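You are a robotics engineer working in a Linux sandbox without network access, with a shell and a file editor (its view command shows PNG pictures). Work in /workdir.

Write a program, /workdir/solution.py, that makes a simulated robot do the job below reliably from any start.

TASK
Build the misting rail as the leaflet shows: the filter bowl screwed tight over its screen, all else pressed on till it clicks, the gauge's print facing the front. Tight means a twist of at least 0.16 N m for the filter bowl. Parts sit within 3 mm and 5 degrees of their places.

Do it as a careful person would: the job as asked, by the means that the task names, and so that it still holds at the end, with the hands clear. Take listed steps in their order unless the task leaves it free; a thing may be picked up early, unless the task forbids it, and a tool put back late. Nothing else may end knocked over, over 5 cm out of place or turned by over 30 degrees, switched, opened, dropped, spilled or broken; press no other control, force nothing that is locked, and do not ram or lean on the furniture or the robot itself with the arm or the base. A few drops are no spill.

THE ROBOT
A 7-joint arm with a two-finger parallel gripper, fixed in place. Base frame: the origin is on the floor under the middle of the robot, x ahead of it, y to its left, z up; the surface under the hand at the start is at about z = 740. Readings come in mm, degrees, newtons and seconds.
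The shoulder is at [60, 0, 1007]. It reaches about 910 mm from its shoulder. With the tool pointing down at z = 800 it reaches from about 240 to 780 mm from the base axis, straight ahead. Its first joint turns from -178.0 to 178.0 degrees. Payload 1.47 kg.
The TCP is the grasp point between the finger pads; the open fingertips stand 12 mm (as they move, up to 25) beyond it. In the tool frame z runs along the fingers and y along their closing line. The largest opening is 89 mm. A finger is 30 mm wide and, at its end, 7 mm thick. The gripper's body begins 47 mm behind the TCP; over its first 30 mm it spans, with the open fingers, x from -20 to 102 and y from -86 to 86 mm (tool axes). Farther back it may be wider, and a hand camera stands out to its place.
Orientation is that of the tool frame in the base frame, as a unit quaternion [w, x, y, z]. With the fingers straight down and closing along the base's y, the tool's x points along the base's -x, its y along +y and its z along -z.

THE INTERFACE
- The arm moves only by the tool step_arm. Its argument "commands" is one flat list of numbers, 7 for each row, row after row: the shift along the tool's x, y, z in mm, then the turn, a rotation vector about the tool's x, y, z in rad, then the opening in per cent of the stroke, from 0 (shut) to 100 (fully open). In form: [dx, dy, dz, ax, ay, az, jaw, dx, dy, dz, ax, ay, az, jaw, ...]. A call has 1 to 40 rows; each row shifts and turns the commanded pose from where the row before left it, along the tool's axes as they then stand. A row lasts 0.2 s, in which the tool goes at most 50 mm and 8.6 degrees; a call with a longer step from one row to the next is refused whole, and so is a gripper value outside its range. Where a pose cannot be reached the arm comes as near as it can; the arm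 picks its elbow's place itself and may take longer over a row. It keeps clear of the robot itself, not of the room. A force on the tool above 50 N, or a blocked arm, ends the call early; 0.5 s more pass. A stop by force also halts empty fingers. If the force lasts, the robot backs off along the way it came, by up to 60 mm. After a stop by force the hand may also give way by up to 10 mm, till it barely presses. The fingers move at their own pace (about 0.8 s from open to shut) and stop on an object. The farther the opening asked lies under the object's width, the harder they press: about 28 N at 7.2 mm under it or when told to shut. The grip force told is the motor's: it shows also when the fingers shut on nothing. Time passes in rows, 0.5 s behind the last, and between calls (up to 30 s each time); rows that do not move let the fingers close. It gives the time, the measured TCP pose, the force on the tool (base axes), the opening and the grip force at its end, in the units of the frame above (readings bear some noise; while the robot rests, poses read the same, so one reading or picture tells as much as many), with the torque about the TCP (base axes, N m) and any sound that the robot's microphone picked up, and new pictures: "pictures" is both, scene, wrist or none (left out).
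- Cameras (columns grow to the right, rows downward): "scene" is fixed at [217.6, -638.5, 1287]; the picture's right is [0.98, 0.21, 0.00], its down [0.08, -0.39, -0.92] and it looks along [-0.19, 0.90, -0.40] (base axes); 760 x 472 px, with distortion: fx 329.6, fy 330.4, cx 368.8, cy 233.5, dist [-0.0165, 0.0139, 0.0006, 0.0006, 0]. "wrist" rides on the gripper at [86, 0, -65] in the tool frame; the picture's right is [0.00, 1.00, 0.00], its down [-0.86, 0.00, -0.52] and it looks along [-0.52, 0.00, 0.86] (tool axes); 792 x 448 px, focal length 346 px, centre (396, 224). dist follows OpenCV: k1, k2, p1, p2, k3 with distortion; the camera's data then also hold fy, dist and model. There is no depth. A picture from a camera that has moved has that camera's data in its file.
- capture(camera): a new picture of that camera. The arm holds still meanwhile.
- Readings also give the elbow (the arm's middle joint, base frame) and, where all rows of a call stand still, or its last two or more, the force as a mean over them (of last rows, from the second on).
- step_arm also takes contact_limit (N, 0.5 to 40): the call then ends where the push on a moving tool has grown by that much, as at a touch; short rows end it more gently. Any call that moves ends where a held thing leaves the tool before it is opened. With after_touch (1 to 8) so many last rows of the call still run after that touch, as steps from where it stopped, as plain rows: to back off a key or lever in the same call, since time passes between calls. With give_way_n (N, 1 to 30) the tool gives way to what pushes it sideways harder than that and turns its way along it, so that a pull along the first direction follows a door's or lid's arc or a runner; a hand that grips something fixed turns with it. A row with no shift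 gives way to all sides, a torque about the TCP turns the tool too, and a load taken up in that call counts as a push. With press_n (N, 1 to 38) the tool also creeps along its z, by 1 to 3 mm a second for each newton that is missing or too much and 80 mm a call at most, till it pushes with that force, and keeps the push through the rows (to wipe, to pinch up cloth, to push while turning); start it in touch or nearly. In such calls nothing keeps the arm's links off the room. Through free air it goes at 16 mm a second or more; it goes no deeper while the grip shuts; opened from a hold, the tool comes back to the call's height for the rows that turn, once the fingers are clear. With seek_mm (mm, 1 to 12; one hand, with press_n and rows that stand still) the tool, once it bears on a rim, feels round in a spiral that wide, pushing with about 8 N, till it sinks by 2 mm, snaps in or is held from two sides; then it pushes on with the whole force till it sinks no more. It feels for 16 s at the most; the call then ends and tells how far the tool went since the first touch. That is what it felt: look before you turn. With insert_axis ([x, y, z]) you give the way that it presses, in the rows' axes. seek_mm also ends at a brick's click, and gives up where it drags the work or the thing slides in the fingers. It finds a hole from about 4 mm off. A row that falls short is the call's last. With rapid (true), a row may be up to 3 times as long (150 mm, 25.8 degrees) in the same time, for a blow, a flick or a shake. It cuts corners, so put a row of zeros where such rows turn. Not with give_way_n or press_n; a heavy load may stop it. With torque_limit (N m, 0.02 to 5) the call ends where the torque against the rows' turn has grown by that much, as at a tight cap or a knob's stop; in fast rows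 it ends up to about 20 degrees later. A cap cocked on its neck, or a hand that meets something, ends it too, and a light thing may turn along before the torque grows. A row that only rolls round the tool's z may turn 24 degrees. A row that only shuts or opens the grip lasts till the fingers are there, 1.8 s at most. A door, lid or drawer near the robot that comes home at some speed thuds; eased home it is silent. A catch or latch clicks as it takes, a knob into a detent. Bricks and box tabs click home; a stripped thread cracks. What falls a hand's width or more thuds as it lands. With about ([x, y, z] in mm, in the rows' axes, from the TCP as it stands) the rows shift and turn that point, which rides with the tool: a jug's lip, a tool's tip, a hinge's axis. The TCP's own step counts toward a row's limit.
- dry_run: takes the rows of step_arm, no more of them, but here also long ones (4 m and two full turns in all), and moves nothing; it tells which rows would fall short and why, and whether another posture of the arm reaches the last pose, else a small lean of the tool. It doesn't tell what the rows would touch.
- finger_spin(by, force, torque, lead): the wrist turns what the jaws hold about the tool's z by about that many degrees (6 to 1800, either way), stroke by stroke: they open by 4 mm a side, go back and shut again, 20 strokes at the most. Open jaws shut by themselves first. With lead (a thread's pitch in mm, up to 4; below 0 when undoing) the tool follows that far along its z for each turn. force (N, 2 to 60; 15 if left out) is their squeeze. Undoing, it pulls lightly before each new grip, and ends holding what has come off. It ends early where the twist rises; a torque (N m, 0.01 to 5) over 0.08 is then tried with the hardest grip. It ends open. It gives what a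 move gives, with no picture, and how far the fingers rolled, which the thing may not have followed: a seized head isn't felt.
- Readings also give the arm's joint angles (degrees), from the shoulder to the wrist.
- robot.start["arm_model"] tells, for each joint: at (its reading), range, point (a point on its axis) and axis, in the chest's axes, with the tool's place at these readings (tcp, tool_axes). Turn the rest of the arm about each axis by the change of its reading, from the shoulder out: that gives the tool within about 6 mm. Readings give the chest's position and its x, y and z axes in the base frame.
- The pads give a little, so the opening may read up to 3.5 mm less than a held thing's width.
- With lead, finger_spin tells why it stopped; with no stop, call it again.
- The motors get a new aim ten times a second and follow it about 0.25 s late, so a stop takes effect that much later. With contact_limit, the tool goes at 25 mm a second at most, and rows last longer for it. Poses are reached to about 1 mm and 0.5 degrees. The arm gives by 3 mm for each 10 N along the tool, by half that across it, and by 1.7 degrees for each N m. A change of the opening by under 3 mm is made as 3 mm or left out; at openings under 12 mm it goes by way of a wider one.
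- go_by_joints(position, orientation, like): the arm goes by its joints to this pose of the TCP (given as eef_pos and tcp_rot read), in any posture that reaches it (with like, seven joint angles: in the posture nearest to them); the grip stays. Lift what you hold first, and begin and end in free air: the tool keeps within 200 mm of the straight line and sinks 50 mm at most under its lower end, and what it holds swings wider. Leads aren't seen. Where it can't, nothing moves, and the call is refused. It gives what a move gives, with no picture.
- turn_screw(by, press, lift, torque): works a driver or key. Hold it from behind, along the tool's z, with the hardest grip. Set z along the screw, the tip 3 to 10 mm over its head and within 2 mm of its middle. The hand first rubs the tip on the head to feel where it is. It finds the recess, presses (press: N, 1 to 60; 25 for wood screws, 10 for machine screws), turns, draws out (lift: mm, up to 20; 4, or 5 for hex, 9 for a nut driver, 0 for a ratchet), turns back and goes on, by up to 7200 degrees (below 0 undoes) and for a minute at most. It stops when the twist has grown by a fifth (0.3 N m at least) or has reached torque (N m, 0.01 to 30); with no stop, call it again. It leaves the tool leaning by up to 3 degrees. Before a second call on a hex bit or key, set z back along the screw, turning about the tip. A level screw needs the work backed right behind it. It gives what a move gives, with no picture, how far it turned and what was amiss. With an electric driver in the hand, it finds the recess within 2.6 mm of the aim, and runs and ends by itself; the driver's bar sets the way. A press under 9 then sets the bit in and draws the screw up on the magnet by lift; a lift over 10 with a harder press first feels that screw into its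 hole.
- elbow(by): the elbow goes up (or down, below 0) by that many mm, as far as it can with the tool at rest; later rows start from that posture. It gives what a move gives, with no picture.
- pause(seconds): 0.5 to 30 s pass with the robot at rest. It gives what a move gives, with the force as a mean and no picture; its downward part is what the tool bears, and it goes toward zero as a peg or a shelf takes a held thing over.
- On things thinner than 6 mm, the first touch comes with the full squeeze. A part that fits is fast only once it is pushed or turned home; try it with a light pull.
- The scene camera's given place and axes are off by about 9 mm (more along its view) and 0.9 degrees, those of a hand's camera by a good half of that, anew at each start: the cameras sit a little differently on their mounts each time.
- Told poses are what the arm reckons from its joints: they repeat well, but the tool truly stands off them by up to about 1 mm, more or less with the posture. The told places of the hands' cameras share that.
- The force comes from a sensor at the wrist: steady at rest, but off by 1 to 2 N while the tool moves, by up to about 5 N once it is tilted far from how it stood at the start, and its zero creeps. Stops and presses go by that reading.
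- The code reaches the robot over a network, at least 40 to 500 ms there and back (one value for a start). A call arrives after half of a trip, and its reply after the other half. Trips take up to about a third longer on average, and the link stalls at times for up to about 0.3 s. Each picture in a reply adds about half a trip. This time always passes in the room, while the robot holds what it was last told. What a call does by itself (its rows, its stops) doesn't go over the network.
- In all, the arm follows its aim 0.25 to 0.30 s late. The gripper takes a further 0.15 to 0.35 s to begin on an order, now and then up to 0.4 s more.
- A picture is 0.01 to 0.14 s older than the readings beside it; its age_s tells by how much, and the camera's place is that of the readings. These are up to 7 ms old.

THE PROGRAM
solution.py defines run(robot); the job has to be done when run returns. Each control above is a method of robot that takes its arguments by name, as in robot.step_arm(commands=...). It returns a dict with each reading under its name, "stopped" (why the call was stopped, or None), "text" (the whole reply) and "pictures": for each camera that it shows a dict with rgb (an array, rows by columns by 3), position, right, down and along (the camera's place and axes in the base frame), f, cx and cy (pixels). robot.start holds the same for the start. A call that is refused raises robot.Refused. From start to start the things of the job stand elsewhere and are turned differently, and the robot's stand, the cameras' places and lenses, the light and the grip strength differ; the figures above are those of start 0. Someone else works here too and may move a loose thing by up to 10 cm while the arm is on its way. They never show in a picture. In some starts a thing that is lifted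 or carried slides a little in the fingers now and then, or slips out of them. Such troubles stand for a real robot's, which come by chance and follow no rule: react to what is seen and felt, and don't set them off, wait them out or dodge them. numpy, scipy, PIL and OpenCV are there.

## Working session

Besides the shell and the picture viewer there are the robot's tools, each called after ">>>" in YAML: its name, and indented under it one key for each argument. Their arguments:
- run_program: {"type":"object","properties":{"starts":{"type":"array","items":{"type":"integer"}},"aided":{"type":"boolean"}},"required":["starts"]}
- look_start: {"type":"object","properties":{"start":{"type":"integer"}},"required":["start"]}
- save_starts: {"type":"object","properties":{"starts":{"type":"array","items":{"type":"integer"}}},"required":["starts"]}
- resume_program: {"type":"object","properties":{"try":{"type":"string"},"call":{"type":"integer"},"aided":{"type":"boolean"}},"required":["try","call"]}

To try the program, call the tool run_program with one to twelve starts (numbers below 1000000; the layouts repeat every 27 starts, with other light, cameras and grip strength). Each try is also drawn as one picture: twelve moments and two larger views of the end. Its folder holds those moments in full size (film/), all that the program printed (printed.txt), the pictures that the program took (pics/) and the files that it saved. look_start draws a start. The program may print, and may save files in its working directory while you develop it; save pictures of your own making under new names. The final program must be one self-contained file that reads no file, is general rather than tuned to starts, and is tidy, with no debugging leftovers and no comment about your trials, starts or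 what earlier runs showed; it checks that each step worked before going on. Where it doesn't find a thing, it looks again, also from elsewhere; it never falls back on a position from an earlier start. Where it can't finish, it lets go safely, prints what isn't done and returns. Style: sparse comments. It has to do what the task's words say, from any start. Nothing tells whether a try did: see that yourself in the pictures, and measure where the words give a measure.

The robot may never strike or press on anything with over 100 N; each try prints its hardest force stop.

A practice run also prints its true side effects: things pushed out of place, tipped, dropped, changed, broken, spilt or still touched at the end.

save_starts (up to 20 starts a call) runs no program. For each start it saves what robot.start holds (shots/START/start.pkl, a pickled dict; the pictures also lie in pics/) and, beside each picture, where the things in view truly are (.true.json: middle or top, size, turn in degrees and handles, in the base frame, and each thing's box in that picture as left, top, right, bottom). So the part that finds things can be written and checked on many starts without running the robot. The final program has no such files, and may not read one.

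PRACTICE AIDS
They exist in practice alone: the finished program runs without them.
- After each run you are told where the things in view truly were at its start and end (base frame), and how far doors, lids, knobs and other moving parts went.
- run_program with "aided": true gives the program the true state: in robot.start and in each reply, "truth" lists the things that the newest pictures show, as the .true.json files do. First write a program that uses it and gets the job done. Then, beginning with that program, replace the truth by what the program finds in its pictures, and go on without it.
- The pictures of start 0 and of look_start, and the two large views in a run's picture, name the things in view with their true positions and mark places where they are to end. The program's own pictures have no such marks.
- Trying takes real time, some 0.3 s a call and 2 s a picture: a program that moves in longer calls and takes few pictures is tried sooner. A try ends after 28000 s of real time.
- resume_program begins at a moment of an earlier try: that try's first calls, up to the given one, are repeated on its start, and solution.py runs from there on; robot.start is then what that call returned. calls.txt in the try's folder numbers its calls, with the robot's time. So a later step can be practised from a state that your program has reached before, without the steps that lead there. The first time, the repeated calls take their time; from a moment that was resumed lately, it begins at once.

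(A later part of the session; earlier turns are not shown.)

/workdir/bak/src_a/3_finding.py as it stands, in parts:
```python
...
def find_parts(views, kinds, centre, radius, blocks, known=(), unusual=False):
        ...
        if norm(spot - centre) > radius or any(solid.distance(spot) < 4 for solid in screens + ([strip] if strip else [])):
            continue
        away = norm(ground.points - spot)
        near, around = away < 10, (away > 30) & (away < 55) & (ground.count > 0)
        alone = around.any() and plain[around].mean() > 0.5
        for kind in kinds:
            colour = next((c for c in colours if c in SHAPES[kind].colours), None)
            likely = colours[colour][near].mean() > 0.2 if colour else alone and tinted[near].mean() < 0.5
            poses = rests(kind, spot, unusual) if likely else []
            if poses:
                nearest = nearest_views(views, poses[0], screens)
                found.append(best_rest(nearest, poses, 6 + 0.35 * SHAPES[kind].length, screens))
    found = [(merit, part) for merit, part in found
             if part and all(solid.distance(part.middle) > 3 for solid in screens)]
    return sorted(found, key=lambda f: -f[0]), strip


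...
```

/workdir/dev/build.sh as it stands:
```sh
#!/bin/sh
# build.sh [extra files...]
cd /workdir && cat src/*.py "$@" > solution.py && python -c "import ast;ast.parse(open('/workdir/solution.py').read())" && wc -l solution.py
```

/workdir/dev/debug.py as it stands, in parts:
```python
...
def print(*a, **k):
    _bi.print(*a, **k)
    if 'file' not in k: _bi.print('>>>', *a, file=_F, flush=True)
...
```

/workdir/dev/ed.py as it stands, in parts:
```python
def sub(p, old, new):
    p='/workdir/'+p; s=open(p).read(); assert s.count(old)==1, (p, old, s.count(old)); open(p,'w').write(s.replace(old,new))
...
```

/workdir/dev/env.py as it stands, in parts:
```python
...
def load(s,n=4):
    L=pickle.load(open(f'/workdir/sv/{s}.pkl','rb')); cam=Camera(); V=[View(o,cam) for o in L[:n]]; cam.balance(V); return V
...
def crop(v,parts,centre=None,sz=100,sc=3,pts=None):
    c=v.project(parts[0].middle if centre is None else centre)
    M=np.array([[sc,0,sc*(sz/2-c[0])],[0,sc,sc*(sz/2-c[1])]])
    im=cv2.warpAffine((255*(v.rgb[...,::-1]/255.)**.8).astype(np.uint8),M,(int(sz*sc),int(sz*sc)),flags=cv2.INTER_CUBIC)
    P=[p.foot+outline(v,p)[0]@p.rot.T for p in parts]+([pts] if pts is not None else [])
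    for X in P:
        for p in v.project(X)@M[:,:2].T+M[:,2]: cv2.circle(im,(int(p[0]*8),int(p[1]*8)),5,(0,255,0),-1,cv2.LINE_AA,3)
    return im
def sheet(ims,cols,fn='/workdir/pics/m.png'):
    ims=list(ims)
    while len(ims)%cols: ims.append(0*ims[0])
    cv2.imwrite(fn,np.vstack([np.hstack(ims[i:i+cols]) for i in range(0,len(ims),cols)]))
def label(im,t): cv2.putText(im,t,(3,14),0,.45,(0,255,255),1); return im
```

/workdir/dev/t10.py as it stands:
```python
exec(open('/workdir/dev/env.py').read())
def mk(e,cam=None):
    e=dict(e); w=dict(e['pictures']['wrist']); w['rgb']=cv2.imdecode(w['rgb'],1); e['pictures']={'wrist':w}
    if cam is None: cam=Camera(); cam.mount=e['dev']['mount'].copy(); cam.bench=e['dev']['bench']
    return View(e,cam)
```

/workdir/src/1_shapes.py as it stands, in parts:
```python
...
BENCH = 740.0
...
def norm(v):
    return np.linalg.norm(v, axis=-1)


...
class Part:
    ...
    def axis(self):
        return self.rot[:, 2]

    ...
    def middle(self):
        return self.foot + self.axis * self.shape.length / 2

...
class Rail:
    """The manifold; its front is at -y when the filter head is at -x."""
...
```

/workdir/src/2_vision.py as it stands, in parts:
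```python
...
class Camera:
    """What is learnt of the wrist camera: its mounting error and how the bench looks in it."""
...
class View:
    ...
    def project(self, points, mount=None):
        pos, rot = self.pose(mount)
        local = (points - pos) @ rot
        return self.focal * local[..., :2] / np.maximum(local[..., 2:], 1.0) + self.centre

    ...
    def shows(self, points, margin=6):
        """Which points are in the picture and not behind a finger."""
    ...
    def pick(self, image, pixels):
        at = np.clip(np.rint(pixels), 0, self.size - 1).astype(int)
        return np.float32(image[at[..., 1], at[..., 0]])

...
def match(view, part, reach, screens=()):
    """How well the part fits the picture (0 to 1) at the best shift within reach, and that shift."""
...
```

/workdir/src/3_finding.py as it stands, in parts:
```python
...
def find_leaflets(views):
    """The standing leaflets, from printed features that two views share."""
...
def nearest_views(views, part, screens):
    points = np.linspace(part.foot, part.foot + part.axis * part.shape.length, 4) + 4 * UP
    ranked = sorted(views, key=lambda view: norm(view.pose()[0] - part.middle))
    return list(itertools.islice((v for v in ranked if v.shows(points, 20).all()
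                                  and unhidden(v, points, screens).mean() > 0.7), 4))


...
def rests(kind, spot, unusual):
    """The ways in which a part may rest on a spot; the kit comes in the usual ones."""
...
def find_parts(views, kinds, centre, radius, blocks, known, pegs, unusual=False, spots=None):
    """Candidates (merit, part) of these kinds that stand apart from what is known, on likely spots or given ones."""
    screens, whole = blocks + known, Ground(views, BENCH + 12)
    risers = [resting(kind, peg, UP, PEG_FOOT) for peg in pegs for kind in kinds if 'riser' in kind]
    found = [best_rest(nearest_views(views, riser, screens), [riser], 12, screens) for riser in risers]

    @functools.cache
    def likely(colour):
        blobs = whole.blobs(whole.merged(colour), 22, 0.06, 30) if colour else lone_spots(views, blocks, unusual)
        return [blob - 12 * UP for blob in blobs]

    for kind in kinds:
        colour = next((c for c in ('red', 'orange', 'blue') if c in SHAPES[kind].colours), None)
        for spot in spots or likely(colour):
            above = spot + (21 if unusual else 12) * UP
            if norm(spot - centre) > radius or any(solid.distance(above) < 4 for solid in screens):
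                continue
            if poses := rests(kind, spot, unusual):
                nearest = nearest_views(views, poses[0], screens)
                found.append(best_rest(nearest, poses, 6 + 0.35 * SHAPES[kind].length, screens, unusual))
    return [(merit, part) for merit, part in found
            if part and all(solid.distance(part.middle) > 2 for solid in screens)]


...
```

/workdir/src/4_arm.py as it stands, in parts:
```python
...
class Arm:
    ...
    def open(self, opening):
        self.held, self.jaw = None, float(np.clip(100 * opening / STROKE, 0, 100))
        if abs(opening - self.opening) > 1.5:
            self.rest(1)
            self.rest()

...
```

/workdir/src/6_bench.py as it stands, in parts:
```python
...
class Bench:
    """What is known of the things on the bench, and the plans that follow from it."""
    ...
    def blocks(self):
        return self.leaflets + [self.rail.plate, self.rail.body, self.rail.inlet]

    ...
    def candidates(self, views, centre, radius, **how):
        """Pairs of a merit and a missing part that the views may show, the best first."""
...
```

View /workdir/pics/m.png

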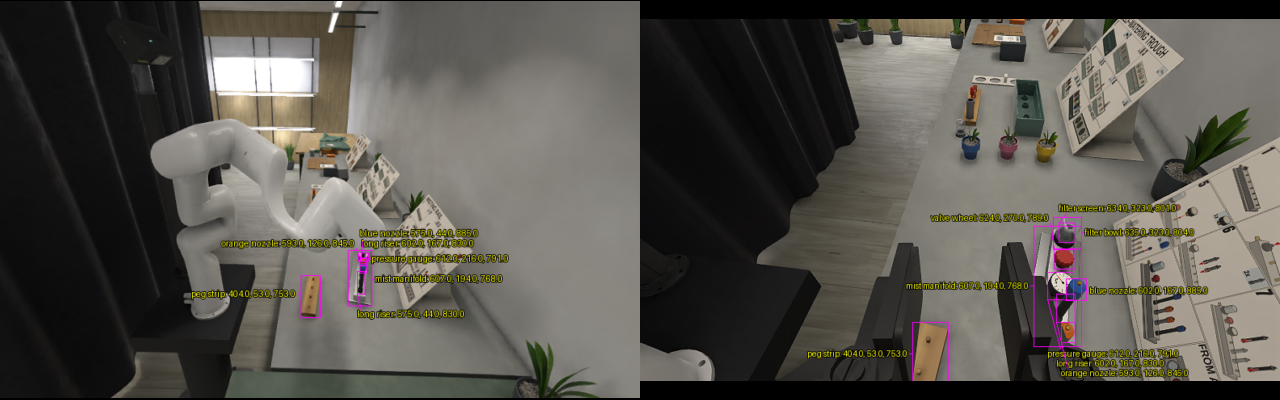

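```bash
cd /workdir && grep -n -B3 -A32 "Setback" runs/059_start284/log.txt | cut -c1-190; grep -c LANDED runs/059_start286/log.txt; grep -E "LANDED|snap|click" runs/059_start286/log.txt | cut -c1-120
```

```text
20-[218] plan (filter bowl@[216.  -74.1 759.3]/[0.59, -0.81, 0.0] filter bowl@[699.9 283.1 777. ] ()) -> (hold(-30,w38,c1.7) . . filter bowl@[588. -84. 740.])  3s
21-[218] plan (filter bowl@[216.  -74.1 759.3]/[0.59, -0.81, 0.0] filter bowl@[699.9 283.1 777. ] ()) -> (hold(-30,w38,c1.7) . . filter bowl@[588. -84. 740.])  12s
22-[240] sight  -> (0.24 filter bowl@[227.6 -80.2 759.3]/[0.74, -0.67, 0.0]) #25 
23:>>> Setback: the filter bowl is not where it was seen.
24-[252]   refusal go_by_joints it found no way there; nothing moved [ -79.6  -21.9   -4.2  143.8   21.2   91.6 -149. ] [-35.1 -49.2   0.  154.4   0.   74.8  24.9]
25-[300] examine (filter bowl@[172.5 116.8 759.3]/[1.0, -0.03, 0.0] 0.27) -> (0.14 filter bowl@[200.6  99.5 759.3]/[0.2, 0.98, 0.0]) #31 
26-[300] adopt  -> None ['filter bowl'] 
27-[316]   refusal go_by_joints it found no way there; nothing moved [-104.9  -23.7   -5.   154.6   12.2   64.7 -145.8] [-90.8 -47.9   0.  169.    0.   58.9  -0.8]
28-[331] examine (filter bowl@[  61.8 -254.6  759.3]/[-0.18, 0.98, 0.0] 0.27) -> (0.19 filter bowl@[  47.6 -275.7  759.3]/[0.18, 0.98, 0.0]) #34 4s
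29-[331] adopt  -> None ['filter bowl'] 
30-[382] examine (filter bowl@[ 129.6 -152.   759.3]/[-0.1, -0.99, 0.0] 0.32) -> (0.21 filter bowl@[ 131.3 -169.2  759.3]/[-0.17, -0.98, 0.0]) #37 3s
31-[382] adopt  -> None ['filter bowl'] 
32-[399] examine (filter bowl@[ 311.5 -197.2  759.3]/[-0.04, -1.0, 0.0] 0.29) -> (0.20 filter bowl@[ 284.6 -239.6  759.3]/[1.0, 0.01, 0.0]) #40 
33-[399] adopt  -> None ['filter bowl'] 
34-[399] examine (filter bowl@[153.  -70.4 759.3]/[1.0, 0.01, 0.0] 0.27) -> (0.27 filter bowl@[153.  -70.4 759.3]/[1.0, 0.01, 0.0]) #40 
35-[399] adopt  -> None ['filter bowl'] 
36-[416] examine (filter bowl@[ 327.6 -130.   759.3]/[-0.36, -0.93, 0.0] 0.24) -> (0.22 filter bowl@[ 278.3 -135.   759.3]/[0.74, -0.67, 0.0]) #43 2s
37-[416] adopt  -> None ['filter bowl'] 
38-[500] examine (filter bowl@[637.6 390.5 759.3]/[0.2, 0.98, 0.0] 0.51) -> (0.53 filter bowl@[638.4 391.3 759.3]/[0.2, 0.98, 0.0]) #59 5s
39-[500] adopt  -> None [] 
40-[500] plan (filter bowl@[638.4 391.3 759.3]/[0.2, 0.98, 0.0] filter bowl@[699.9 283.1 777. ] ()) -> (hold(105,w38,c0.5) . . filter bowl@[561.  -84.  759.3]/[1.0, 0.0, 0.0])  
41-[513] sight  -> (0.51 filter bowl@[638.4 391.4 759.3]/[0.2, 0.98, 0.0]) #60 
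42-[523]   shut 38.0
43-[531]   held #61 n1 m0.51 dmid(tool) [-0.2 -0.1 -0.2] tip 0.0
44-[540]   feel True left [ 0.3 -0.2 10.3] F [0.2 0.1 0.7]
45-[540]   bear 0.5: moved [0. 0. 0.] F [-0.1  0.   0.5] 0s
46-[545] set_down  -> None filter bowl@[560.9 -83.9 759.3]/[1.0, 0.0, 0.0] 
47-[545] plan (filter bowl@[560.9 -83.9 759.3]/[1.0, 0.0, 0.0] filter bowl@[699.9 283.1 777. ] ()) -> (hold(60,w38,c0.4) . . filter bowl@[588. -84. 740.])  
48-[551] sight  -> (0.62 filter bowl@[561.  -87.4 759.3]/[1.0, 0.0, 0.0]) #62 
49-[563]   shut 37.2
50-[572]   held #63 n1 m0.59 dmid(tool) [-0.2 -0.5 -0.2] tip 0.0
51-[581]   feel True left [-0.1  0.3  8.8] F [-0.1  0.1  0.8]
52-[581]   bear 0.5: moved [0. 0. 0.] F [-0.1  0.3  0.6] 0s
53-[587] set_down  -> None filter bowl@[587.9 -83.8 740. ] 
54-[587] plan (filter bowl@[587.9 -83.8 740. ] filter bowl@[699.9 283.1 777. ] ()) -> (hold(0,w38,c0.4) . . None)  
55-[595] sight  -> (0.54 filter bowl@[587.9 -83.4 740. ]) #64 
11
[160]   LANDED filter screen lean 0 err x 0.2 y -0.9 z 0.1
[344]    ! snap None
[351]   LANDED valve wheel lean -0 err x -0.2 y -0.0 z 0.2
[411]    ! snap None
[415]   LANDED pressure gauge lean -0 err x 0.4 y 0.0 z 0.4
[458]    ! snap None
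[462]   LANDED short riser lean 0 err x 0.5 y 0.2 z -0.2
[504]    ! snap None
[513]   LANDED short riser lean -15 err x -0.8 y 0.1 z 0.1
[557]    ! snap None
[564]   LANDED long riser lean 0 err x 0.1 y -0.4 z -0.0
[602]    ! snap None
[608]   LANDED long riser lean 0 err x -0.0 y -0.2 z -0.1
[685]    ! snap None
[692]   LANDED orange nozzle lean 60 err x 0.1 y 0.2 z 0.2
[746]    ! snap None
[759]   LANDED orange nozzle lean 75 err x -0.8 y -0.0 z -0.8
[834]    ! snap None
[838]   LANDED blue nozzle lean 75 err x 0.3 y 0.3 z 0.3
[948]    ! snap None
[952]   LANDED blue nozzle lean 75 err x 0.3 y -0.2 z -0.7
```

```bash
cd /workdir && head -19 runs/059_start284/log.txt | cut -c1-220; cat dev/lv.py; ls dev; cat dev/t26.py
```

```text
[78] adopt  -> None [] 
[117] survey () -> None rail [703.7 153.5 266.1] mount [ 2.5  2.3  2.4 -0.2 -0.2  0.2] lf 2 spots 792 missing [] 36s
[117] plan_slide (696.00) -> ([-15. -10.   0.] () .)  
[139]   shut 42.0
[145]   bear 0: moved [-0.1  0.   0. ] F [-0.1  1.1  0.6] 4s
[152]   bear 0: moved [0.  0.  0.2] F [-0.2  1.2  0.3] 5s
[158]   bear 0: moved [0.1 0.  0. ] F [-0.3  1.1 -0.1] 4s
[170] locate_rail () -> None [690.8 148.3 266.1] 
[170] plan (filter screen@[622.3 331.7 740. ] filter screen@[699.9 283.1 784. ] ()) -> (hold(0,w19,c0.5) . . None)  
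[178] sight  -> (0.49 filter screen@[622.7 332.1 740. ]) #23 
[190]   shut 17.6
[197]   held #24 n1 m0.48 dmid(tool) [ 0.  -0.5  0. ] tip -0.0
[197] sight_support  -> ([0.1 0.4 0. ] .)  
[206]   feel True left [0.4 0.2 6. ] F [ 0.1 -0.1  0.4]
[208]   bear 5: moved [0.2 0.1 0. ] F [-1.   0.   4.7] 3s
[208]   press from depth allowance 4.0
[210]   bear 9: moved [0. 0. 0.] F [-1.2 -0.9  8. ] 1s
[212]   LANDED filter screen lean 0 err x 0.3 y -0.6 z -0.2
[212]   bear 0.5: moved [0. 0. 0.] F [0.6 0.2 0.6] 0s
exec(open('/workdir/dev/env.py').read())
def rundir(r): return sorted(glob.glob(f'/workdir/runs/*{r}'))[-1]
_C={}
def getview(r,i):
    d=rundir(r)
    if d not in _C: _C[d]=pickle.load(open(d+'/L.pkl','rb'))
    e=dict(_C[d][i]); w=dict(e['pictures']['wrist']); w['rgb']=cv2.imdecode(w['rgb'],1); e['pictures']={'wrist':w}
    cam=Camera(); cam.mount=e['dev']['mount'].copy(); cam.bench=e['dev']['bench']; v=View(e,cam); D=e['dev']
    v.held=D['held'] and Part(*D['held']); v.loose=[Part(*p) for p in D['loose']]; v.who=D['who']
    b=Bench(None); b.rail=None if D['rail'] is None else Rail(*D['rail']); b.done=D['done']; b.loose=v.loose; v.b=b
    return v
def overlay(v,sc=1.0):
    im=cv2.resize((255*(v.rgb[...,::-1]/255.)**.8).astype(np.uint8),None,fx=sc,fy=sc,interpolation=cv2.INTER_CUBIC)
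    P=v.loose+([v.held.carried(v.tool_pos,v.tool_rot)] if v.held else [])+([v.b.top(i) for i in range(7)] if v.b.rail else [])
    for p in P:
        if (p.middle-v.pose()[0])@v.pose()[1][:,2]<30: continue
        for u in (v.project(p.foot+outline(v,p,(),6)[0]@p.rot.T)+.5)*sc-.5: cv2.circle(im,(int(u[0]*8),int(u[1]*8)),6,(0,255,0),-1,cv2.LINE_AA,3)
    return im
if __name__=='__main__':
    r=sys.argv[1]; mode=sys.argv[2]; ims=[]
    for i in map(int,sys.argv[3:]):
        v=getview(r,i)
        ims.append(label(overlay(v,1.6)[:560,353:913].copy() if mode=='c' else overlay(v,.8),f"{i} {v.who[-2]}"))
    sheet(ims,min(len(ims),3))
P.pkl
P2.pkl
P3.pkl
base0.py
build.sh
cal.py
cal2.py
cal3.py
chk.py
collect.py
debug.py
ed.py
env.py
h0.py
h1.py
h2.py
h3.py
h4.py
h5.py
hand.py
lv.py
mont.py
plan.py
sum.py
t1.py
t10.py
t11.py
t12.py
t2.py
t20.py
t21.py
t22.py
t23.py
t24.py
t25.py
t26.py
t27.py
t28.py
t3.py
t30.py
t4.py
t5.py
t6.py
t7.py
t8.py
t9.py
tab.py
tab.txt
x1.py
x2.py
x3.py
x4.py
x5.py
y1.py
y2.py
exec(open('/workdir/dev/t10.py').read())
import re
part=int(sys.argv[1]); scale=float(sys.argv[2]); rng=np.random.default_rng(part+int(scale*10))
runs=sorted(glob.glob('/workdir/runs/05[02345]*'))[::-1][part::2]
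for d in runs:
    try: L=pickle.load(open(d+'/L.pkl','rb')); log=open(d+'/log.txt').read()
    except Exception as e: continue
    m=re.search(r'survey.*rail \[([^\]]*)\] mount \[([^\]]*)\]',log)
    pose=np.array(m[1].split(),float); mount=np.array(m[2].split(),float)
    n=next(i for i,e in enumerate(L) if 'look_at' in e['dev']['who'])
    cam=Camera(); V=[mk(e,cam) for e in L[:n]]; cam.balance(V); C=[mk(e,cam) for e in L[n:n+3]]
    if '259' in d: pose=np.array([607.3,190.9,258]); delta=0*mount
    else:
        delta=scale*rng.normal(size=6)*[3.2,3.2,6.9,.33,.33,.33]; cam.mount=mount-delta
    t=time.time(); lf=find_leaflets(V); rough=find_rail(V,lf)
    r=rough and align_rail(C,rough,rough.stations,28,calibrate=True)
    print(d[-12:],'delta',delta.round(1),'lf',len(lf)//2,'rough',rough and (rough.pose-pose).round(0),'fine',r and (r.pose-pose).round(1),'mount err',(cam.mount-(0 if '259' in d else mount)).round(1),f'{time.time()-t:.0f}s',flush=True)
```

```bash
cd /workdir && cat > dev/t31.py <<'EOF'
exec(open('/workdir/dev/t10.py').read())
import re
def survey(d):
    L=pickle.load(open(d+'/L.pkl','rb')); log=open(d+'/log.txt').read()
    n=next(i for i,e in enumerate(L) if e['dev']['loose'])
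    e=L[n]; cam=Camera(); cam.mount=e['dev']['mount'].copy(); cam.bench=e['dev']['bench']
    V=[mk(x,cam) for x in L[:n]]; ns=next(i for i,e in enumerate(L) if 'look_at' in e['dev']['who'])
    b=Bench(None); b.rail=Rail(*e['dev']['rail']); b.leaflets=find_leaflets(V[:ns])
    return b,V,L
if __name__=='__main__':
    b,V,L=survey(sorted(glob.glob('/workdir/runs/*'+sys.argv[1]))[-1])
    C=b.candidates(V,b.rail.origin,750)
    for m,p in C:
        if m>.3: print(f'{m:.2f}',p.kind,p.middle.round(),p.axis.round(2))
    B=[p for m,p in C if 'bowl' in p.kind][:2]; ims=[]
    for p in B:
        vs=nearest_views(V,p,b.blocks())
        for v in (vs+vs+vs+vs)[:4]: ims.append(label(crop(v,[p],sz=100,sc=3),f'{V.index(v)} {match(v,p,1.5)[0]}'[:8]))
    sheet(ims,4)
EOF
python3 dev/t31.py start284
```

```text
0.81 pressure gauge [520. 265. 755.] [0. 0. 1.]
0.74 long riser [513. 175. 808.] [0. 0. 1.]
0.73 long riser [514. 131. 808.] [0. 0. 1.]
0.73 valve wheel [581. 150. 753.] [0. 0. 1.]
0.70 orange nozzle [ 496. -107.  750.] [ 0.08 -1.    0.  ]
0.69 filter screen [622. 332. 757.] [0. 0. 1.]
0.68 filter bowl [232. -96. 759.] [ 0.59 -0.81  0.  ]
0.67 blue nozzle [590.  15. 750.] [-0.22  0.98  0.  ]
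0.62 orange nozzle [ 507. -157.  750.] [-0.65  0.76  0.  ]
0.60 blue nozzle [439.  32. 750.] [-0.98 -0.2   0.  ]
0.59 short riser [515.  43. 788.] [0. 0. 1.]
0.57 short riser [514.  87. 788.] [0. 0. 1.]
0.55 filter bowl [644. 417. 759.] [0.21 0.98 0.  ]
0.38 filter bowl [483. 706. 767.] [0. 0. 1.]
0.37 filter bowl [517. 268. 767.] [0. 0. 1.]
0.36 short riser [513. 175. 788.] [0. 0. 1.]
0.33 filter screen [489. 712. 757.] [0. 0. 1.]
```

View /workdir/pics/m.png

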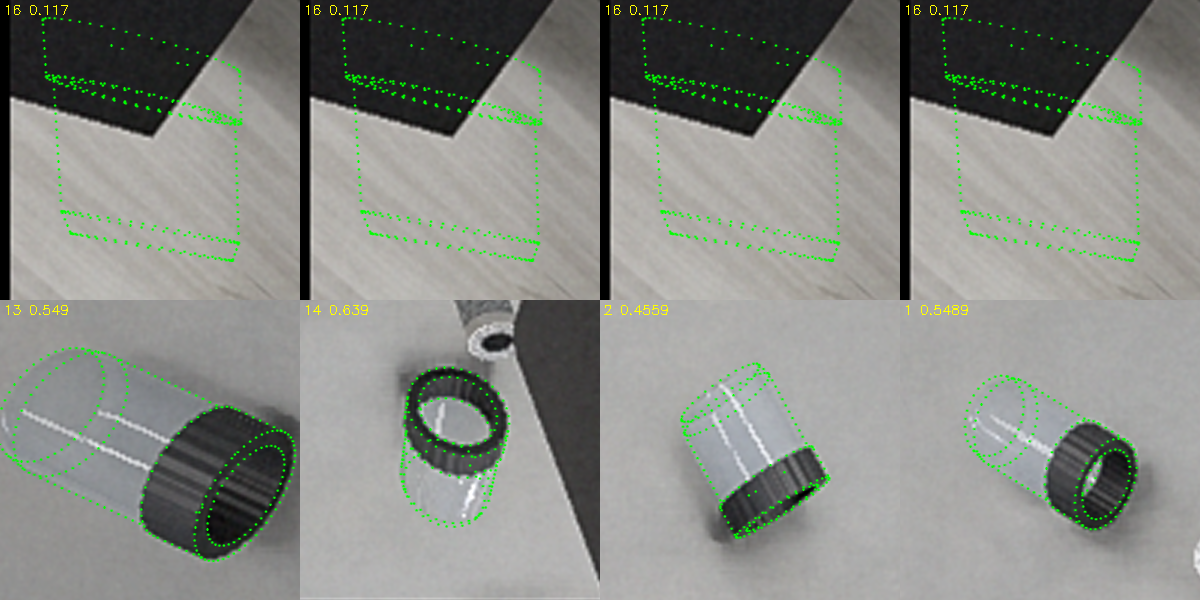

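```bash
cd /workdir && cat > dev/t32.py <<'EOF'
exec(open('/workdir/dev/t31.py').read().split("if __name__")[0])
print('min part radius',sorted(round(float(norm(np.array(t['centre'][:2])))) for s in TR for t in TR[s])[:10])
ims=[]
for d in sorted(glob.glob('/workdir/runs/05[6-9]_start*'))[1:]:
    L=pickle.load(open(d+'/L.pkl','rb')); cam=Camera(); cam.mount=L[-1]['dev']['mount']; cam.bench=L[-1]['dev']['bench']
    V=[mk(e,cam) for e in L[:5]]
    line=np.arange(-100,600,3.); X,Y=np.meshgrid(line,line,indexing='ij'); P=np.stack([X,Y,0*X+BENCH],-1)
    tot=np.zeros((*X.shape,3)); cnt=np.zeros(X.shape)
    for v in V:
        s=v.shows(P); tot+=v.pick(v.rgb,v.project(P))*s[...,None]; cnt+=s
    im=np.uint8(tot/np.maximum(cnt,1)[...,None])[...,::-1].copy()
    for r in (240,300,360): cv2.circle(im,(33,33),r//3,(0,255,0),1)
    ims.append(label(im,d[-3:]))
sheet(ims,7)
EOF
python3 dev/t32.py
```

```text
min part radius [329, 341, 351, 360, 370, 388, 397, 403, 407, 409]
```

View /workdir/pics/m.png

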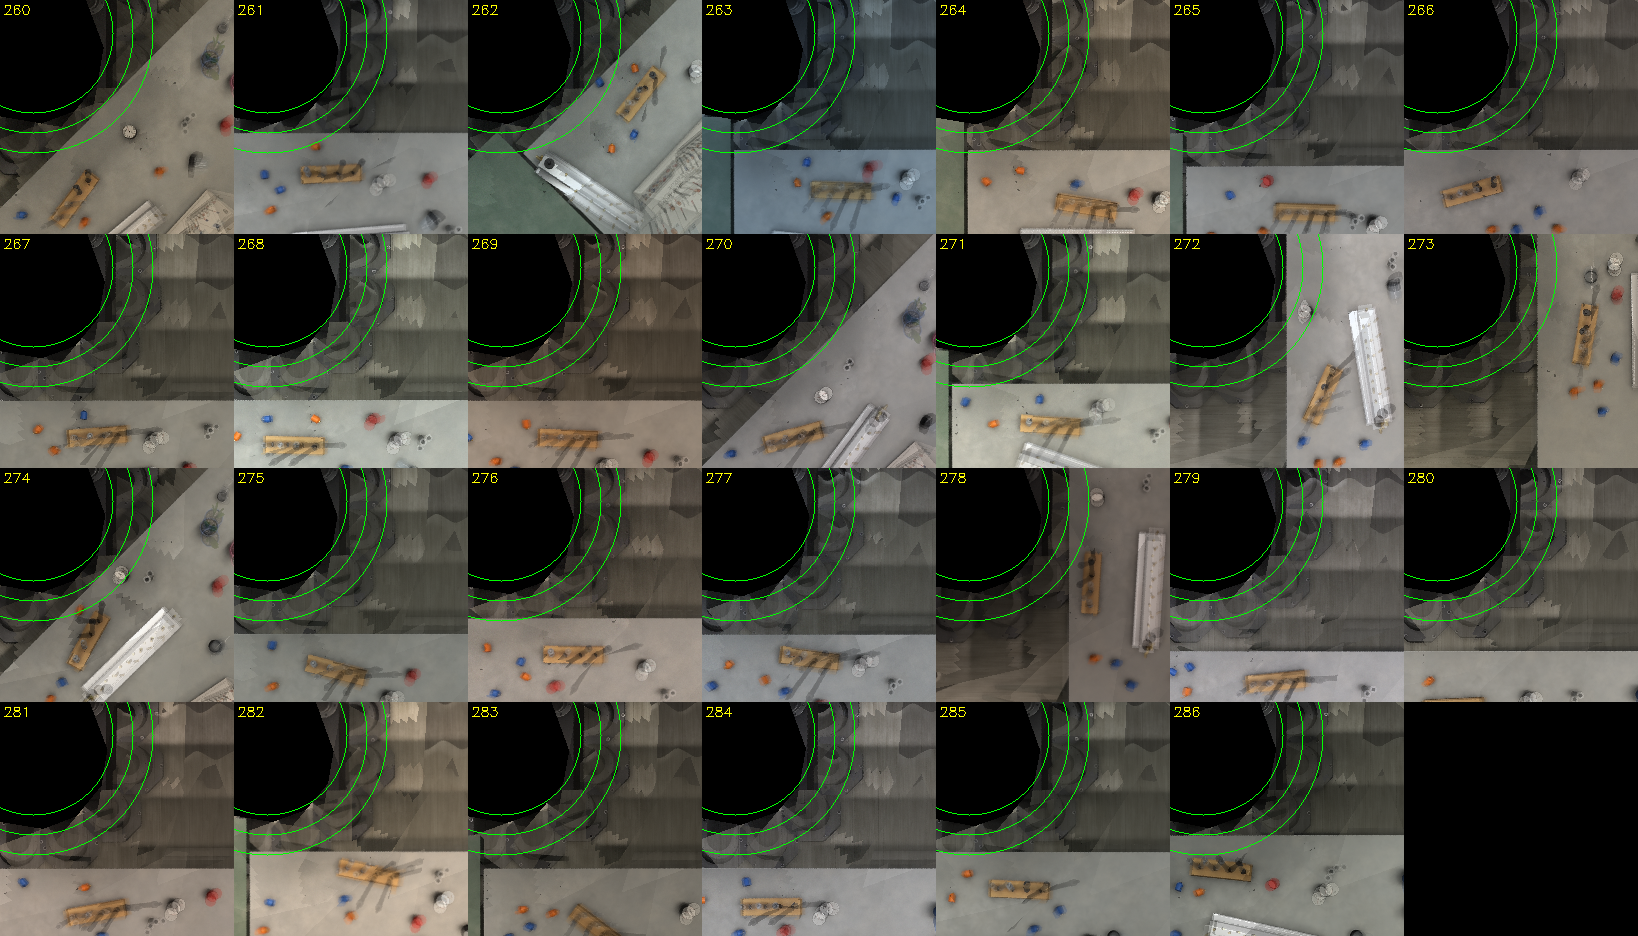

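```bash
cd /workdir && cat > dev/t33.py <<'EOF'
exec(open('/workdir/dev/t31.py').read().split("if __name__")[0])
part=int(sys.argv[1]); out=[]
_br=best_rest
def best_rest(views,poses,reach,screens,anyhow=False):
    m,p=_br(views,poses,reach,screens,anyhow)
    if p: p.ms=[match(v,p,1.5,screens)[0] for v in views]
    return m,p
for d in sorted(glob.glob('/workdir/runs/05[3-9]_start*'))[::-1][part::2]:
    s=int(d.split('start')[1])
    try: b,V,L=survey(d)
    except Exception as e: print(d,e); continue
    for m,p in b.candidates(V,b.rail.origin,750):
        if m>.3:
            true=any(t['name']==p.kind and norm(np.array(t['centre'])-p.middle)<15 for t in TR[s%27])
            out.append((s,p.kind,m,true,p.ms,p.middle))
    pickle.dump(out,open(f'/tmp/c{part}.pkl','wb'))
EOF
export OMP_NUM_THREADS=1 OPENBLAS_NUM_THREADS=1; (timeout 560 python3 dev/t33.py 0 & timeout 560 python3 dev/t33.py 1; wait)
cat > dev/t34.py <<'EOF'
import pickle,numpy as np,collections
R=pickle.load(open('/tmp/c0.pkl','rb'))+pickle.load(open('/tmp/c1.pkl','rb'))
print(len({r[0] for r in R}),'runs')
n=lambda r:sum(x is not None for x in r[4])
print('true views',collections.Counter(n(r) for r in R if r[3]),'false views',collections.Counter(n(r) for r in R if not r[3]))
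f=lambda r:print(r[0],r[1],f'{r[2]:.2f}',[x and round(x,2) for x in r[4]],r[5].round())
print('weakest true');[f(r) for r in sorted((r for r in R if r[3]),key=lambda r:r[2])[:8]]
print('true with few views');[f(r) for r in R if r[3] and n(r)<2]
print('strongest false');[f(r) for r in sorted((r for r in R if not r[3]),key=lambda r:-r[2])[:16]]
EOF
python3 dev/t34.py
```

```text
48 runs
true views Counter({4: 518, 3: 51, 2: 8}) false views Counter({4: 184, 1: 17, 2: 16, 3: 7})
weakest true
259 orange nozzle 0.34 [0.6, 0.54, 0.21, 0.01] [473. -13. 750.]
282 orange nozzle 0.40 [0.43, 0.33, 0.41, 0.42] [580. -10. 750.]
282 long riser 0.40 [0.66, 0.6, 0.12, 0.24] [428. 368. 808.]
282 filter bowl 0.42 [0.45, 0.33, 0.44, 0.47] [589. 598. 759.]
261 filter bowl 0.45 [0.49, 0.43, 0.47, 0.41] [557. 478. 759.]
243 short riser 0.45 [0.57, 0.58, 0.16, 0.5] [514. 151. 788.]
282 blue nozzle 0.47 [0.59, 0.54, 0.27, 0.47] [492. 233. 750.]
252 orange nozzle 0.47 [0.56, 0.37, 0.49] [ 627. -133.  750.]
true with few views
strongest false
284 filter bowl 0.68 [0.68] [232. -96. 759.]
244 filter bowl 0.50 [0.36, 0.64, 0.4, 0.59] [421. 381. 767.]
271 filter bowl 0.46 [0.36, 0.51, 0.39, 0.57] [419. 383. 767.]
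270 filter bowl 0.45 [0.45] [ 362. -376.  759.]
270 filter bowl 0.45 [0.4, 0.42, 0.47, 0.5] [ 51. 560. 767.]
245 filter screen 0.45 [0.45] [-366.  349.  757.]
249 filter bowl 0.43 [0.34, 0.43, 0.5, 0.46] [491. 424. 767.]
262 short riser 0.42 [0.62, 0.19, 0.7, 0.18] [128. 459. 788.]
268 filter bowl 0.42 [0.42] [ 227. -103.  759.]
266 filter screen 0.42 [0.34, 0.48, 0.34, 0.51] [690. 592. 757.]
281 filter screen 0.41 [0.36, 0.48, 0.38, 0.43] [765. 509. 757.]
247 filter bowl 0.41 [0.45, 0.28, 0.52, 0.38] [-21. 561. 767.]
255 filter bowl 0.41 [0.27, 0.44, 0.47, 0.44] [491. 519. 767.]
258 filter bowl 0.40 [0.44, 0.3, 0.43, 0.45] [614. 359. 767.]
242 pressure gauge 0.40 [0.42, 0.43, 0.28, 0.48] [654. 478. 755.]
239 filter screen 0.40 [0.34, 0.49, 0.3, 0.49] [689. 591. 757.]
```

```bash
cd /workdir && cp -r src bak/src_f && cat dev/ed.py && python3 - <<'EOF'
exec(open('/workdir/dev/ed.py').read())
sub(F,"""            if poses := rests(kind, spot, unusual):
                nearest = nearest_views(views, poses[0], screens)
                found.append(""","""            poses = rests(kind, spot, unusual)
            nearest = nearest_views(views, poses[0], screens) if poses else []
            # One view alone may mislead; it will do only in a search, where a closer look follows.
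            if len(nearest) >= (1 if unusual else 2):
                found.append(""")
EOF
python3 dev/t31.py start284; dev/build.sh dev/debug.py
```

```text
def sub(p, old, new):
    p='/workdir/'+p; s=open(p).read(); assert s.count(old)==1, (p, old, s.count(old)); open(p,'w').write(s.replace(old,new))
def between(p, a, b, new):
    p='/workdir/'+p; s=open(p).read(); i=s.index(a); j=s.index(b,i) if b else len(s); open(p,'w').write(s[:i]+new+s[j:])
S,V,F,A,G,B,J,D='src/1_shapes.py src/2_vision.py src/3_finding.py src/4_arm.py src/5_grasps.py src/6_bench.py src/7_job.py dev/debug.py'.split()
0.81 pressure gauge [520. 265. 755.] [0. 0. 1.]
0.74 long riser [513. 175. 808.] [0. 0. 1.]
0.73 long riser [514. 131. 808.] [0. 0. 1.]
0.73 valve wheel [581. 150. 753.] [0. 0. 1.]
0.70 orange nozzle [ 496. -107.  750.] [ 0.08 -1.    0.  ]
0.69 filter screen [622. 332. 757.] [0. 0. 1.]
0.67 blue nozzle [590.  15. 750.] [-0.22  0.98  0.  ]
0.62 orange nozzle [ 507. -157.  750.] [-0.65  0.76  0.  ]
0.60 blue nozzle [439.  32. 750.] [-0.98 -0.2   0.  ]
0.59 short riser [515.  43. 788.] [0. 0. 1.]
0.57 short riser [514.  87. 788.] [0. 0. 1.]
0.55 filter bowl [644. 417. 759.] [0.21 0.98 0.  ]
0.38 filter bowl [483. 706. 767.] [0. 0. 1.]
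0.37 filter bowl [517. 268. 767.] [0. 0. 1.]
0.36 short riser [513. 175. 788.] [0. 0. 1.]
0.33 filter screen [489. 712. 757.] [0. 0. 1.]
2335 solution.py
```

>>> run_program:
  starts: [287,288,289,290,291,292,293]

```text
start 287: the program ran to its end; ended at 1026 s after 503 calls; force stops 0; side effects: none; picture: runs/060_start287/film.png
truly, at the start (base frame, mm): mist manifold middle [640.0, 229.0, 768.0], turned 130.0 degrees; filter screen middle [264.0, 453.0, 757.0], turned -114.0 degrees; filter bowl middle [383.0, 491.0, 759.0], turned 80.0 degrees; valve wheel middle [271.0, 569.0, 753.0], turned 135.0 degrees; pressure gauge middle [298.0, 291.0, 755.0], turned -22.0 degrees; long riser middle [441.0, 163.0, 808.0], turned -37.0 degrees; blue nozzle middle [542.0, -31.0, 750.0], turned 88.0 degrees; short riser middle [547.0, 84.0, 788.0], turned -37.0 degrees; orange nozzle middle [563.0, 153.0, 750.0], turned -17.0 degrees; short riser middle [511.0, 110.0, 788.0], turned -37.0 degrees; orange nozzle middle [410.0, 377.0, 750.0], turned 94.0 degrees; long riser middle [476.0, 137.0, 808.0], turned -37.0 degrees; blue nozzle middle [623.0, 30.0, 750.0], turned 161.0 degrees; blue seedling pot middle [84.0, 522.0, 787.0], turned 54.0 degrees; peg strip middle [494.0, 123.0, 753.0], turned -37.0 degrees; pink seedling pot middle [144.0, 603.0, 787.0], turned 36.0 degrees
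truly, at the end (base frame, mm): mist manifold middle [640.0, 228.0, 768.0], turned 129.0 degrees; filter screen middle [723.0, 127.0, 801.0], turned -175.0 degrees; filter bowl middle [723.0, 126.0, 804.0], turned -50.0 degrees; valve wheel middle [688.0, 169.0, 789.0], turned 75.0 degrees; pressure gauge middle [654.0, 211.0, 791.0], turned 129.0 degrees; long riser middle [542.0, 348.0, 830.0], turned -26.0 degrees; blue nozzle middle [542.0, 348.0, 885.0], turned -142.0 degrees; short riser middle [595.0, 283.0, 810.0], turned -19.0 degrees; orange nozzle middle [569.0, 315.0, 845.0], turned 129.0 degrees; short riser middle [569.0, 315.0, 810.0], turned -68.0 degrees; orange nozzle middle [595.0, 283.0, 845.0], turned -150.0 degrees; long riser middle [622.0, 250.0, 830.0], turned -36.0 degrees; blue nozzle middle [622.0, 250.0, 885.0], turned -151.0 degrees
The misting rail is built.

start 288: the program ran to its end; ended at 930 s after 543 calls; force stops 0; side effects: none; picture: runs/060_start288/film.png
truly, at the start (base frame, mm): mist manifold middle [622.0, 249.0, 768.0], turned -85.0 degrees; filter screen middle [583.0, 540.0, 757.0], turned -96.0 degrees; filter bowl middle [559.0, 477.0, 759.0], turned -47.0 degrees; valve wheel middle [434.0, 476.0, 753.0], turned -29.0 degrees; pressure gauge middle [447.0, 334.0, 755.0], turned 137.0 degrees; long riser middle [419.0, 255.0, 808.0], turned -87.0 degrees; blue nozzle middle [423.0, -10.0, 750.0], turned -170.0 degrees; short riser middle [426.0, 123.0, 788.0], turned -87.0 degrees; orange nozzle middle [530.0, 8.0, 750.0], turned -64.0 degrees; short riser middle [423.0, 167.0, 788.0], turned -87.0 degrees; orange nozzle middle [341.0, 143.0, 750.0], turned -89.0 degrees; long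 riser middle [421.0, 211.0, 808.0], turned -87.0 degrees; blue nozzle middle [469.0, 39.0, 750.0], turned 112.0 degrees; peg strip middle [422.0, 189.0, 753.0], turned -87.0 degrees
truly, at the end (base frame, mm): mist manifold middle [622.0, 249.0, 768.0], turned -85.0 degrees; filter screen middle [610.0, 380.0, 801.0], turned -112.0 degrees; filter bowl middle [610.0, 381.0, 804.0], turned 142.0 degrees; valve wheel middle [615.0, 326.0, 789.0], turned -5.0 degrees; pressure gauge middle [620.0, 271.0, 791.0], turned -85.0 degrees; long riser middle [624.0, 221.0, 830.0], turned -103.0 degrees; blue nozzle middle [635.0, 96.0, 885.0], turned -165.0 degrees; short riser middle [628.0, 179.0, 810.0], turned -82.0 degrees; orange nozzle middle [628.0, 179.0, 845.0], turned -165.0 degrees; short riser middle [631.0, 137.0, 810.0], turned -113.0 degrees; orange nozzle middle [631.0, 137.0, 845.0], turned -74.0 degrees; long riser middle [635.0, 96.0, 830.0], turned -112.0 degrees; blue nozzle middle [624.0, 221.0, 885.0], turned -156.0 degrees
The misting rail is built.

start 289: the program ran to its end; ended at 1030 s after 486 calls; force stops 0; side effects: none; picture: runs/060_start289/film.png
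truly, at the start (base frame, mm): mist manifold middle [473.0, 256.0, 768.0], turned 56.0 degrees; filter screen middle [56.0, 647.0, 757.0], turned -62.0 degrees; filter bowl middle [164.0, 792.0, 767.0], turned -41.0 degrees; valve wheel middle [81.0, 798.0, 753.0], turned -42.0 degrees; pressure gauge middle [112.0, 575.0, 755.0], turned -130.0 degrees; long riser middle [127.0, 460.0, 808.0], turned -38.0 degrees; blue nozzle middle [301.0, 397.0, 750.0], turned -30.0 degrees; short riser middle [231.0, 378.0, 788.0], turned -38.0 degrees; orange nozzle middle [100.0, 401.0, 750.0], turned -167.0 degrees; short riser middle [196.0, 405.0, 788.0], turned -38.0 degrees; orange nozzle middle [341.0, 332.0, 750.0], turned 176.0 degrees; long riser middle [161.0, 433.0, 808.0], turned -38.0 degrees; blue nozzle middle [144.0, 296.0, 750.0], turned -150.0 degrees; peg strip middle [179.0, 419.0, 753.0], turned -38.0 degrees; misting rail leaflet middle [386.0, 607.0, 873.0], turned -43.0 degrees
truly, at the end (base frame, mm): mist manifold middle [472.0, 256.0, 768.0], turned 56.0 degrees; filter screen middle [398.0, 147.0, 801.0], turned -126.0 degrees; filter bowl middle [398.0, 147.0, 804.0], turned -159.0 degrees; valve wheel middle [429.0, 192.0, 789.0], turned 135.0 degrees; pressure gauge middle [460.0, 238.0, 791.0], turned 56.0 degrees; long riser middle [488.0, 279.0, 830.0], turned -94.0 degrees; blue nozzle middle [488.0, 279.0, 885.0], turned 129.0 degrees; short riser middle [511.0, 314.0, 810.0], turned -74.0 degrees; orange nozzle middle [535.0, 349.0, 845.0], turned -46.0 degrees; short riser middle [535.0, 349.0, 810.0], turned -146.0 degrees; orange nozzle middle [511.0, 314.0, 845.0], turned 145.0 degrees; long riser middle [558.0, 384.0, 830.0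], turned -79.0 degrees; blue nozzle middle [558.0, 384.0, 885.0], turned -54.0 degrees
The misting rail is built.

start 290: the program ran to its end; ended at 1189 s after 591 calls; force stops 0; side effects: none; picture: runs/060_start290/film.png
truly, at the start (base frame, mm): mist manifold middle [646.0, 283.0, 768.0], turned -96.0 degrees; filter screen middle [494.0, 547.0, 757.0], turned 74.0 degrees; filter bowl middle [627.0, 640.0, 759.0], turned 55.0 degrees; valve wheel middle [401.0, 399.0, 753.0], turned 125.0 degrees; pressure gauge middle [429.0, 510.0, 755.0], turned -71.0 degrees; long riser middle [472.0, 383.0, 808.0], turned -92.0 degrees; blue nozzle middle [487.0, 480.0, 750.0], turned 163.0 degrees; short riser middle [468.0, 251.0, 788.0], turned -92.0 degrees; orange nozzle middle [544.0, 276.0, 750.0], turned 130.0 degrees; short riser middle [469.0, 295.0, 788.0], turned -92.0 degrees; orange nozzle middle [446.0, 186.0, 750.0], turned -172.0 degrees; long riser middle [471.0, 339.0, 808.0], turned -92.0 degrees; blue nozzle middle [384.0, 216.0, 750.0], turned 168.0 degrees; peg strip middle [470.0, 317.0, 753.0], turned -92.0 degrees
truly, at the end (base frame, mm): mist manifold middle [605.0, 283.0, 768.0], turned -96.0 degrees; filter screen middle [619.0, 414.0, 801.0], turned 49.0 degrees; filter bowl middle [619.0, 414.0, 804.0], turned -81.0 degrees; valve wheel middle [613.0, 360.0, 789.0], turned 159.0 degrees; pressure gauge middle [608.0, 305.0, 791.0], turned -96.0 degrees; long riser middle [589.0, 130.0, 830.0], turned -118.0 degrees; blue nozzle middle [589.0, 130.0, 885.0], turned -76.0 degrees; short riser middle [598.0, 214.0, 810.0], turned -99.0 degrees; orange nozzle middle [598.0, 214.0, 845.0], turned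 -164.0 degrees; short riser middle [594.0, 172.0, 810.0], turned -86.0 degrees; orange nozzle middle [594.0, 172.0, 845.0], turned -95.0 degrees; long riser middle [602.0, 255.0, 830.0], turned -109.0 degrees; blue nozzle middle [602.0, 255.0, 885.0], turned 124.0 degrees
The misting rail is built.

start 291: the program ran to its end; ended at 1284 s after 694 calls; force stops 0; side effects: none; picture: runs/060_start291/film.png
truly, at the start (base frame, mm): mist manifold middle [622.0, 329.0, 768.0], turned -90.0 degrees; filter screen middle [654.0, 550.0, 757.0], turned -155.0 degrees; filter bowl middle [718.0, 559.0, 759.0], turned -9.0 degrees; valve wheel middle [478.0, 489.0, 753.0], turned 112.0 degrees; pressure gauge middle [493.0, 562.0, 755.0], turned -139.0 degrees; long riser middle [526.0, 415.0, 808.0], turned -99.0 degrees; blue nozzle middle [701.0, 214.0, 750.0], turned 149.0 degrees; short riser middle [506.0, 285.0, 788.0], turned -99.0 degrees; orange nozzle middle [412.0, 151.0, 750.0], turned -101.0 degrees; short riser middle [512.0, 328.0, 788.0], turned -99.0 degrees; orange nozzle middle [443.0, 49.0, 750.0], turned -135.0 degrees; long riser middle [519.0, 372.0, 808.0], turned -99.0 degrees; blue nozzle middle [449.0, 316.0, 750.0], turned -106.0 degrees; pale slat middle [623.0, -245.0, 747.0], turned 1.0 degrees; pale slat middle [623.0, -295.0, 747.0], turned -1.0 degrees; pale slat middle [623.0, -345.0, 747.0], turned -1.0 degrees
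truly, at the end (base frame, mm): mist manifold middle [606.0, 305.0, 768.0], turned -89.0 degrees; filter screen middle [604.0, 437.0, 801.0], turned -103.0 degrees; filter bowl middle [605.0, 437.0, 804.0], turned 154.0 degrees; valve wheel middle [605.0, 382.0, 789.0], turned 104.0 degrees; pressure gauge middle [606.0, 327.0, 791.0], turned -89.0 degrees; long riser middle [606.0, 277.0, 830.0], turned -108.0 degrees; blue nozzle middle [607.0, 151.0, 885.0], turned -37.0 degrees; short riser middle [607.0, 193.0, 810.0], turned -148.0 degrees; orange nozzle middle [607.0, 235.0, 845.0], turned 168.0 degrees; short riser middle [607.0, 235.0, 810.0], turned -108.0 degrees; orange nozzle middle [607.0, 193.0, 845.0], turned -90.0 degrees; long riser middle [607.0, 151.0, 830.0], turned -128.0 degrees; blue nozzle middle [606.0, 277.0, 885.0], turned 122.0 degrees
The misting rail is built.

start 292: the program ran to its end; ended at 1095 s after 610 calls; force stops 0; side effects: none; picture: runs/060_start292/film.png
truly, at the start (base frame, mm): mist manifold middle [676.0, 333.0, 768.0], turned -89.0 degrees; filter screen middle [551.0, 447.0, 757.0], turned 15.0 degrees; valve wheel middle [444.0, 190.0, 753.0], turned 109.0 degrees; pressure gauge middle [564.0, 504.0, 755.0], turned -23.0 degrees; long riser middle [538.0, 369.0, 808.0], turned -92.0 degrees; blue nozzle middle [484.0, 75.0, 750.0], turned -151.0 degrees; short riser middle [533.0, 238.0, 788.0], turned -92.0 degrees; orange nozzle middle [608.0, 21.0, 750.0], turned -13.0 degrees; short riser middle [535.0, 282.0, 788.0], turned -92.0 degrees; orange nozzle middle [593.0, 179.0, 750.0], turned 59.0 degrees; long riser middle [536.0, 326.0, 808.0], turned -92.0 degrees; blue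 nozzle middle [615.0, 105.0, 750.0], turned 109.0 degrees; pale slat middle [673.0, -295.0, 747.0], turned 1.0 degrees; pale slat middle [673.0, -345.0, 747.0], turned -1.0 degrees; pale slat middle [673.0, -395.0, 747.0], turned -1.0 degrees
truly, at the end (base frame, mm): mist manifold middle [630.0, 282.0, 768.0], turned -89.0 degrees; filter screen middle [626.0, 414.0, 801.0], turned -2.0 degrees; filter bowl middle [627.0, 414.0, 804.0], turned -68.0 degrees; valve wheel middle [628.0, 359.0, 789.0], turned 71.0 degrees; pressure gauge middle [630.0, 304.0, 791.0], turned -89.0 degrees; long riser middle [634.0, 128.0, 830.0], turned -120.0 degrees; blue nozzle middle [634.0, 128.0, 885.0], turned -77.0 degrees; short riser middle [632.0, 212.0, 810.0], turned -100.0 degrees; orange nozzle middle [632.0, 212.0, 845.0], turned -168.0 degrees; short riser middle [633.0, 170.0, 810.0], turned -91.0 degrees; orange nozzle middle [633.0, 170.0, 845.0], turned -102.0 degrees; long riser middle [631.0, 254.0, 830.0], turned -101.0 degrees; blue nozzle middle [631.0, 254.0, 885.0], turned 172.0 degrees
The misting rail is built.

start 293: the program ran to its end; ended at 1037 s after 543 calls; force stops 0; side effects: none; picture: runs/060_start293/film.png
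truly, at the start (base frame, mm): mist manifold middle [672.0, 54.0, 768.0], turned -87.0 degrees; filter screen middle [622.0, 434.0, 757.0], turned -59.0 degrees; filter bowl middle [690.0, 573.0, 759.0], turned -72.0 degrees; valve wheel middle [679.0, 449.0, 753.0], turned 152.0 degrees; pressure gauge middle [429.0, 419.0, 755.0], turned -126.0 degrees; long riser middle [456.0, 169.0, 808.0], turned -75.0 degrees; blue nozzle middle [582.0, 235.0, 750.0], turned -155.0 degrees; short riser middle [491.0, 41.0, 788.0], turned -75.0 degrees; orange nozzle middle [585.0, 162.0, 750.0], turned -85.0 degrees; short riser middle [480.0, 84.0, 788.0], turned -75.0 degrees; orange nozzle middle [581.0, 356.0, 750.0], turned -123.0 degrees; long riser middle [468.0, 126.0, 808.0], turned -75.0 degrees; blue nozzle middle [527.0, 302.0, 750.0], turned -162.0 degrees; peg strip middle [474.0, 105.0, 753.0], turned -75.0 degrees
truly, at the end (base frame, mm): mist manifold middle [672.0, 55.0, 768.0], turned -87.0 degrees; filter screen middle [665.0, 186.0, 801.0], turned -95.0 degrees; filter bowl middle [666.0, 186.0, 804.0], turned 152.0 degrees; valve wheel middle [668.0, 131.0, 789.0], turned 175.0 degrees; pressure gauge middle [671.0, 77.0, 791.0], turned -87.0 degrees; long riser middle [673.0, 27.0, 830.0], turned -100.0 degrees; blue nozzle middle [679.0, -99.0, 885.0], turned -98.0 degrees; short riser middle [675.0, -15.0, 810.0], turned -82.0 degrees; orange nozzle middle [677.0, -57.0, 845.0], turned 162.0 degrees; short riser middle [677.0, -57.0, 810.0], turned -112.0 degrees; orange nozzle middle [675.0, -15.0, 845.0], turned -178.0 degrees; long riser middle [680.0, -99.0, 830.0], turned -102.0 degrees; blue nozzle middle [673.0, 27.0, 885.0], turned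 174.0 degrees
Setback: the filter bowl is not where it was seen.
The misting rail is built.
```

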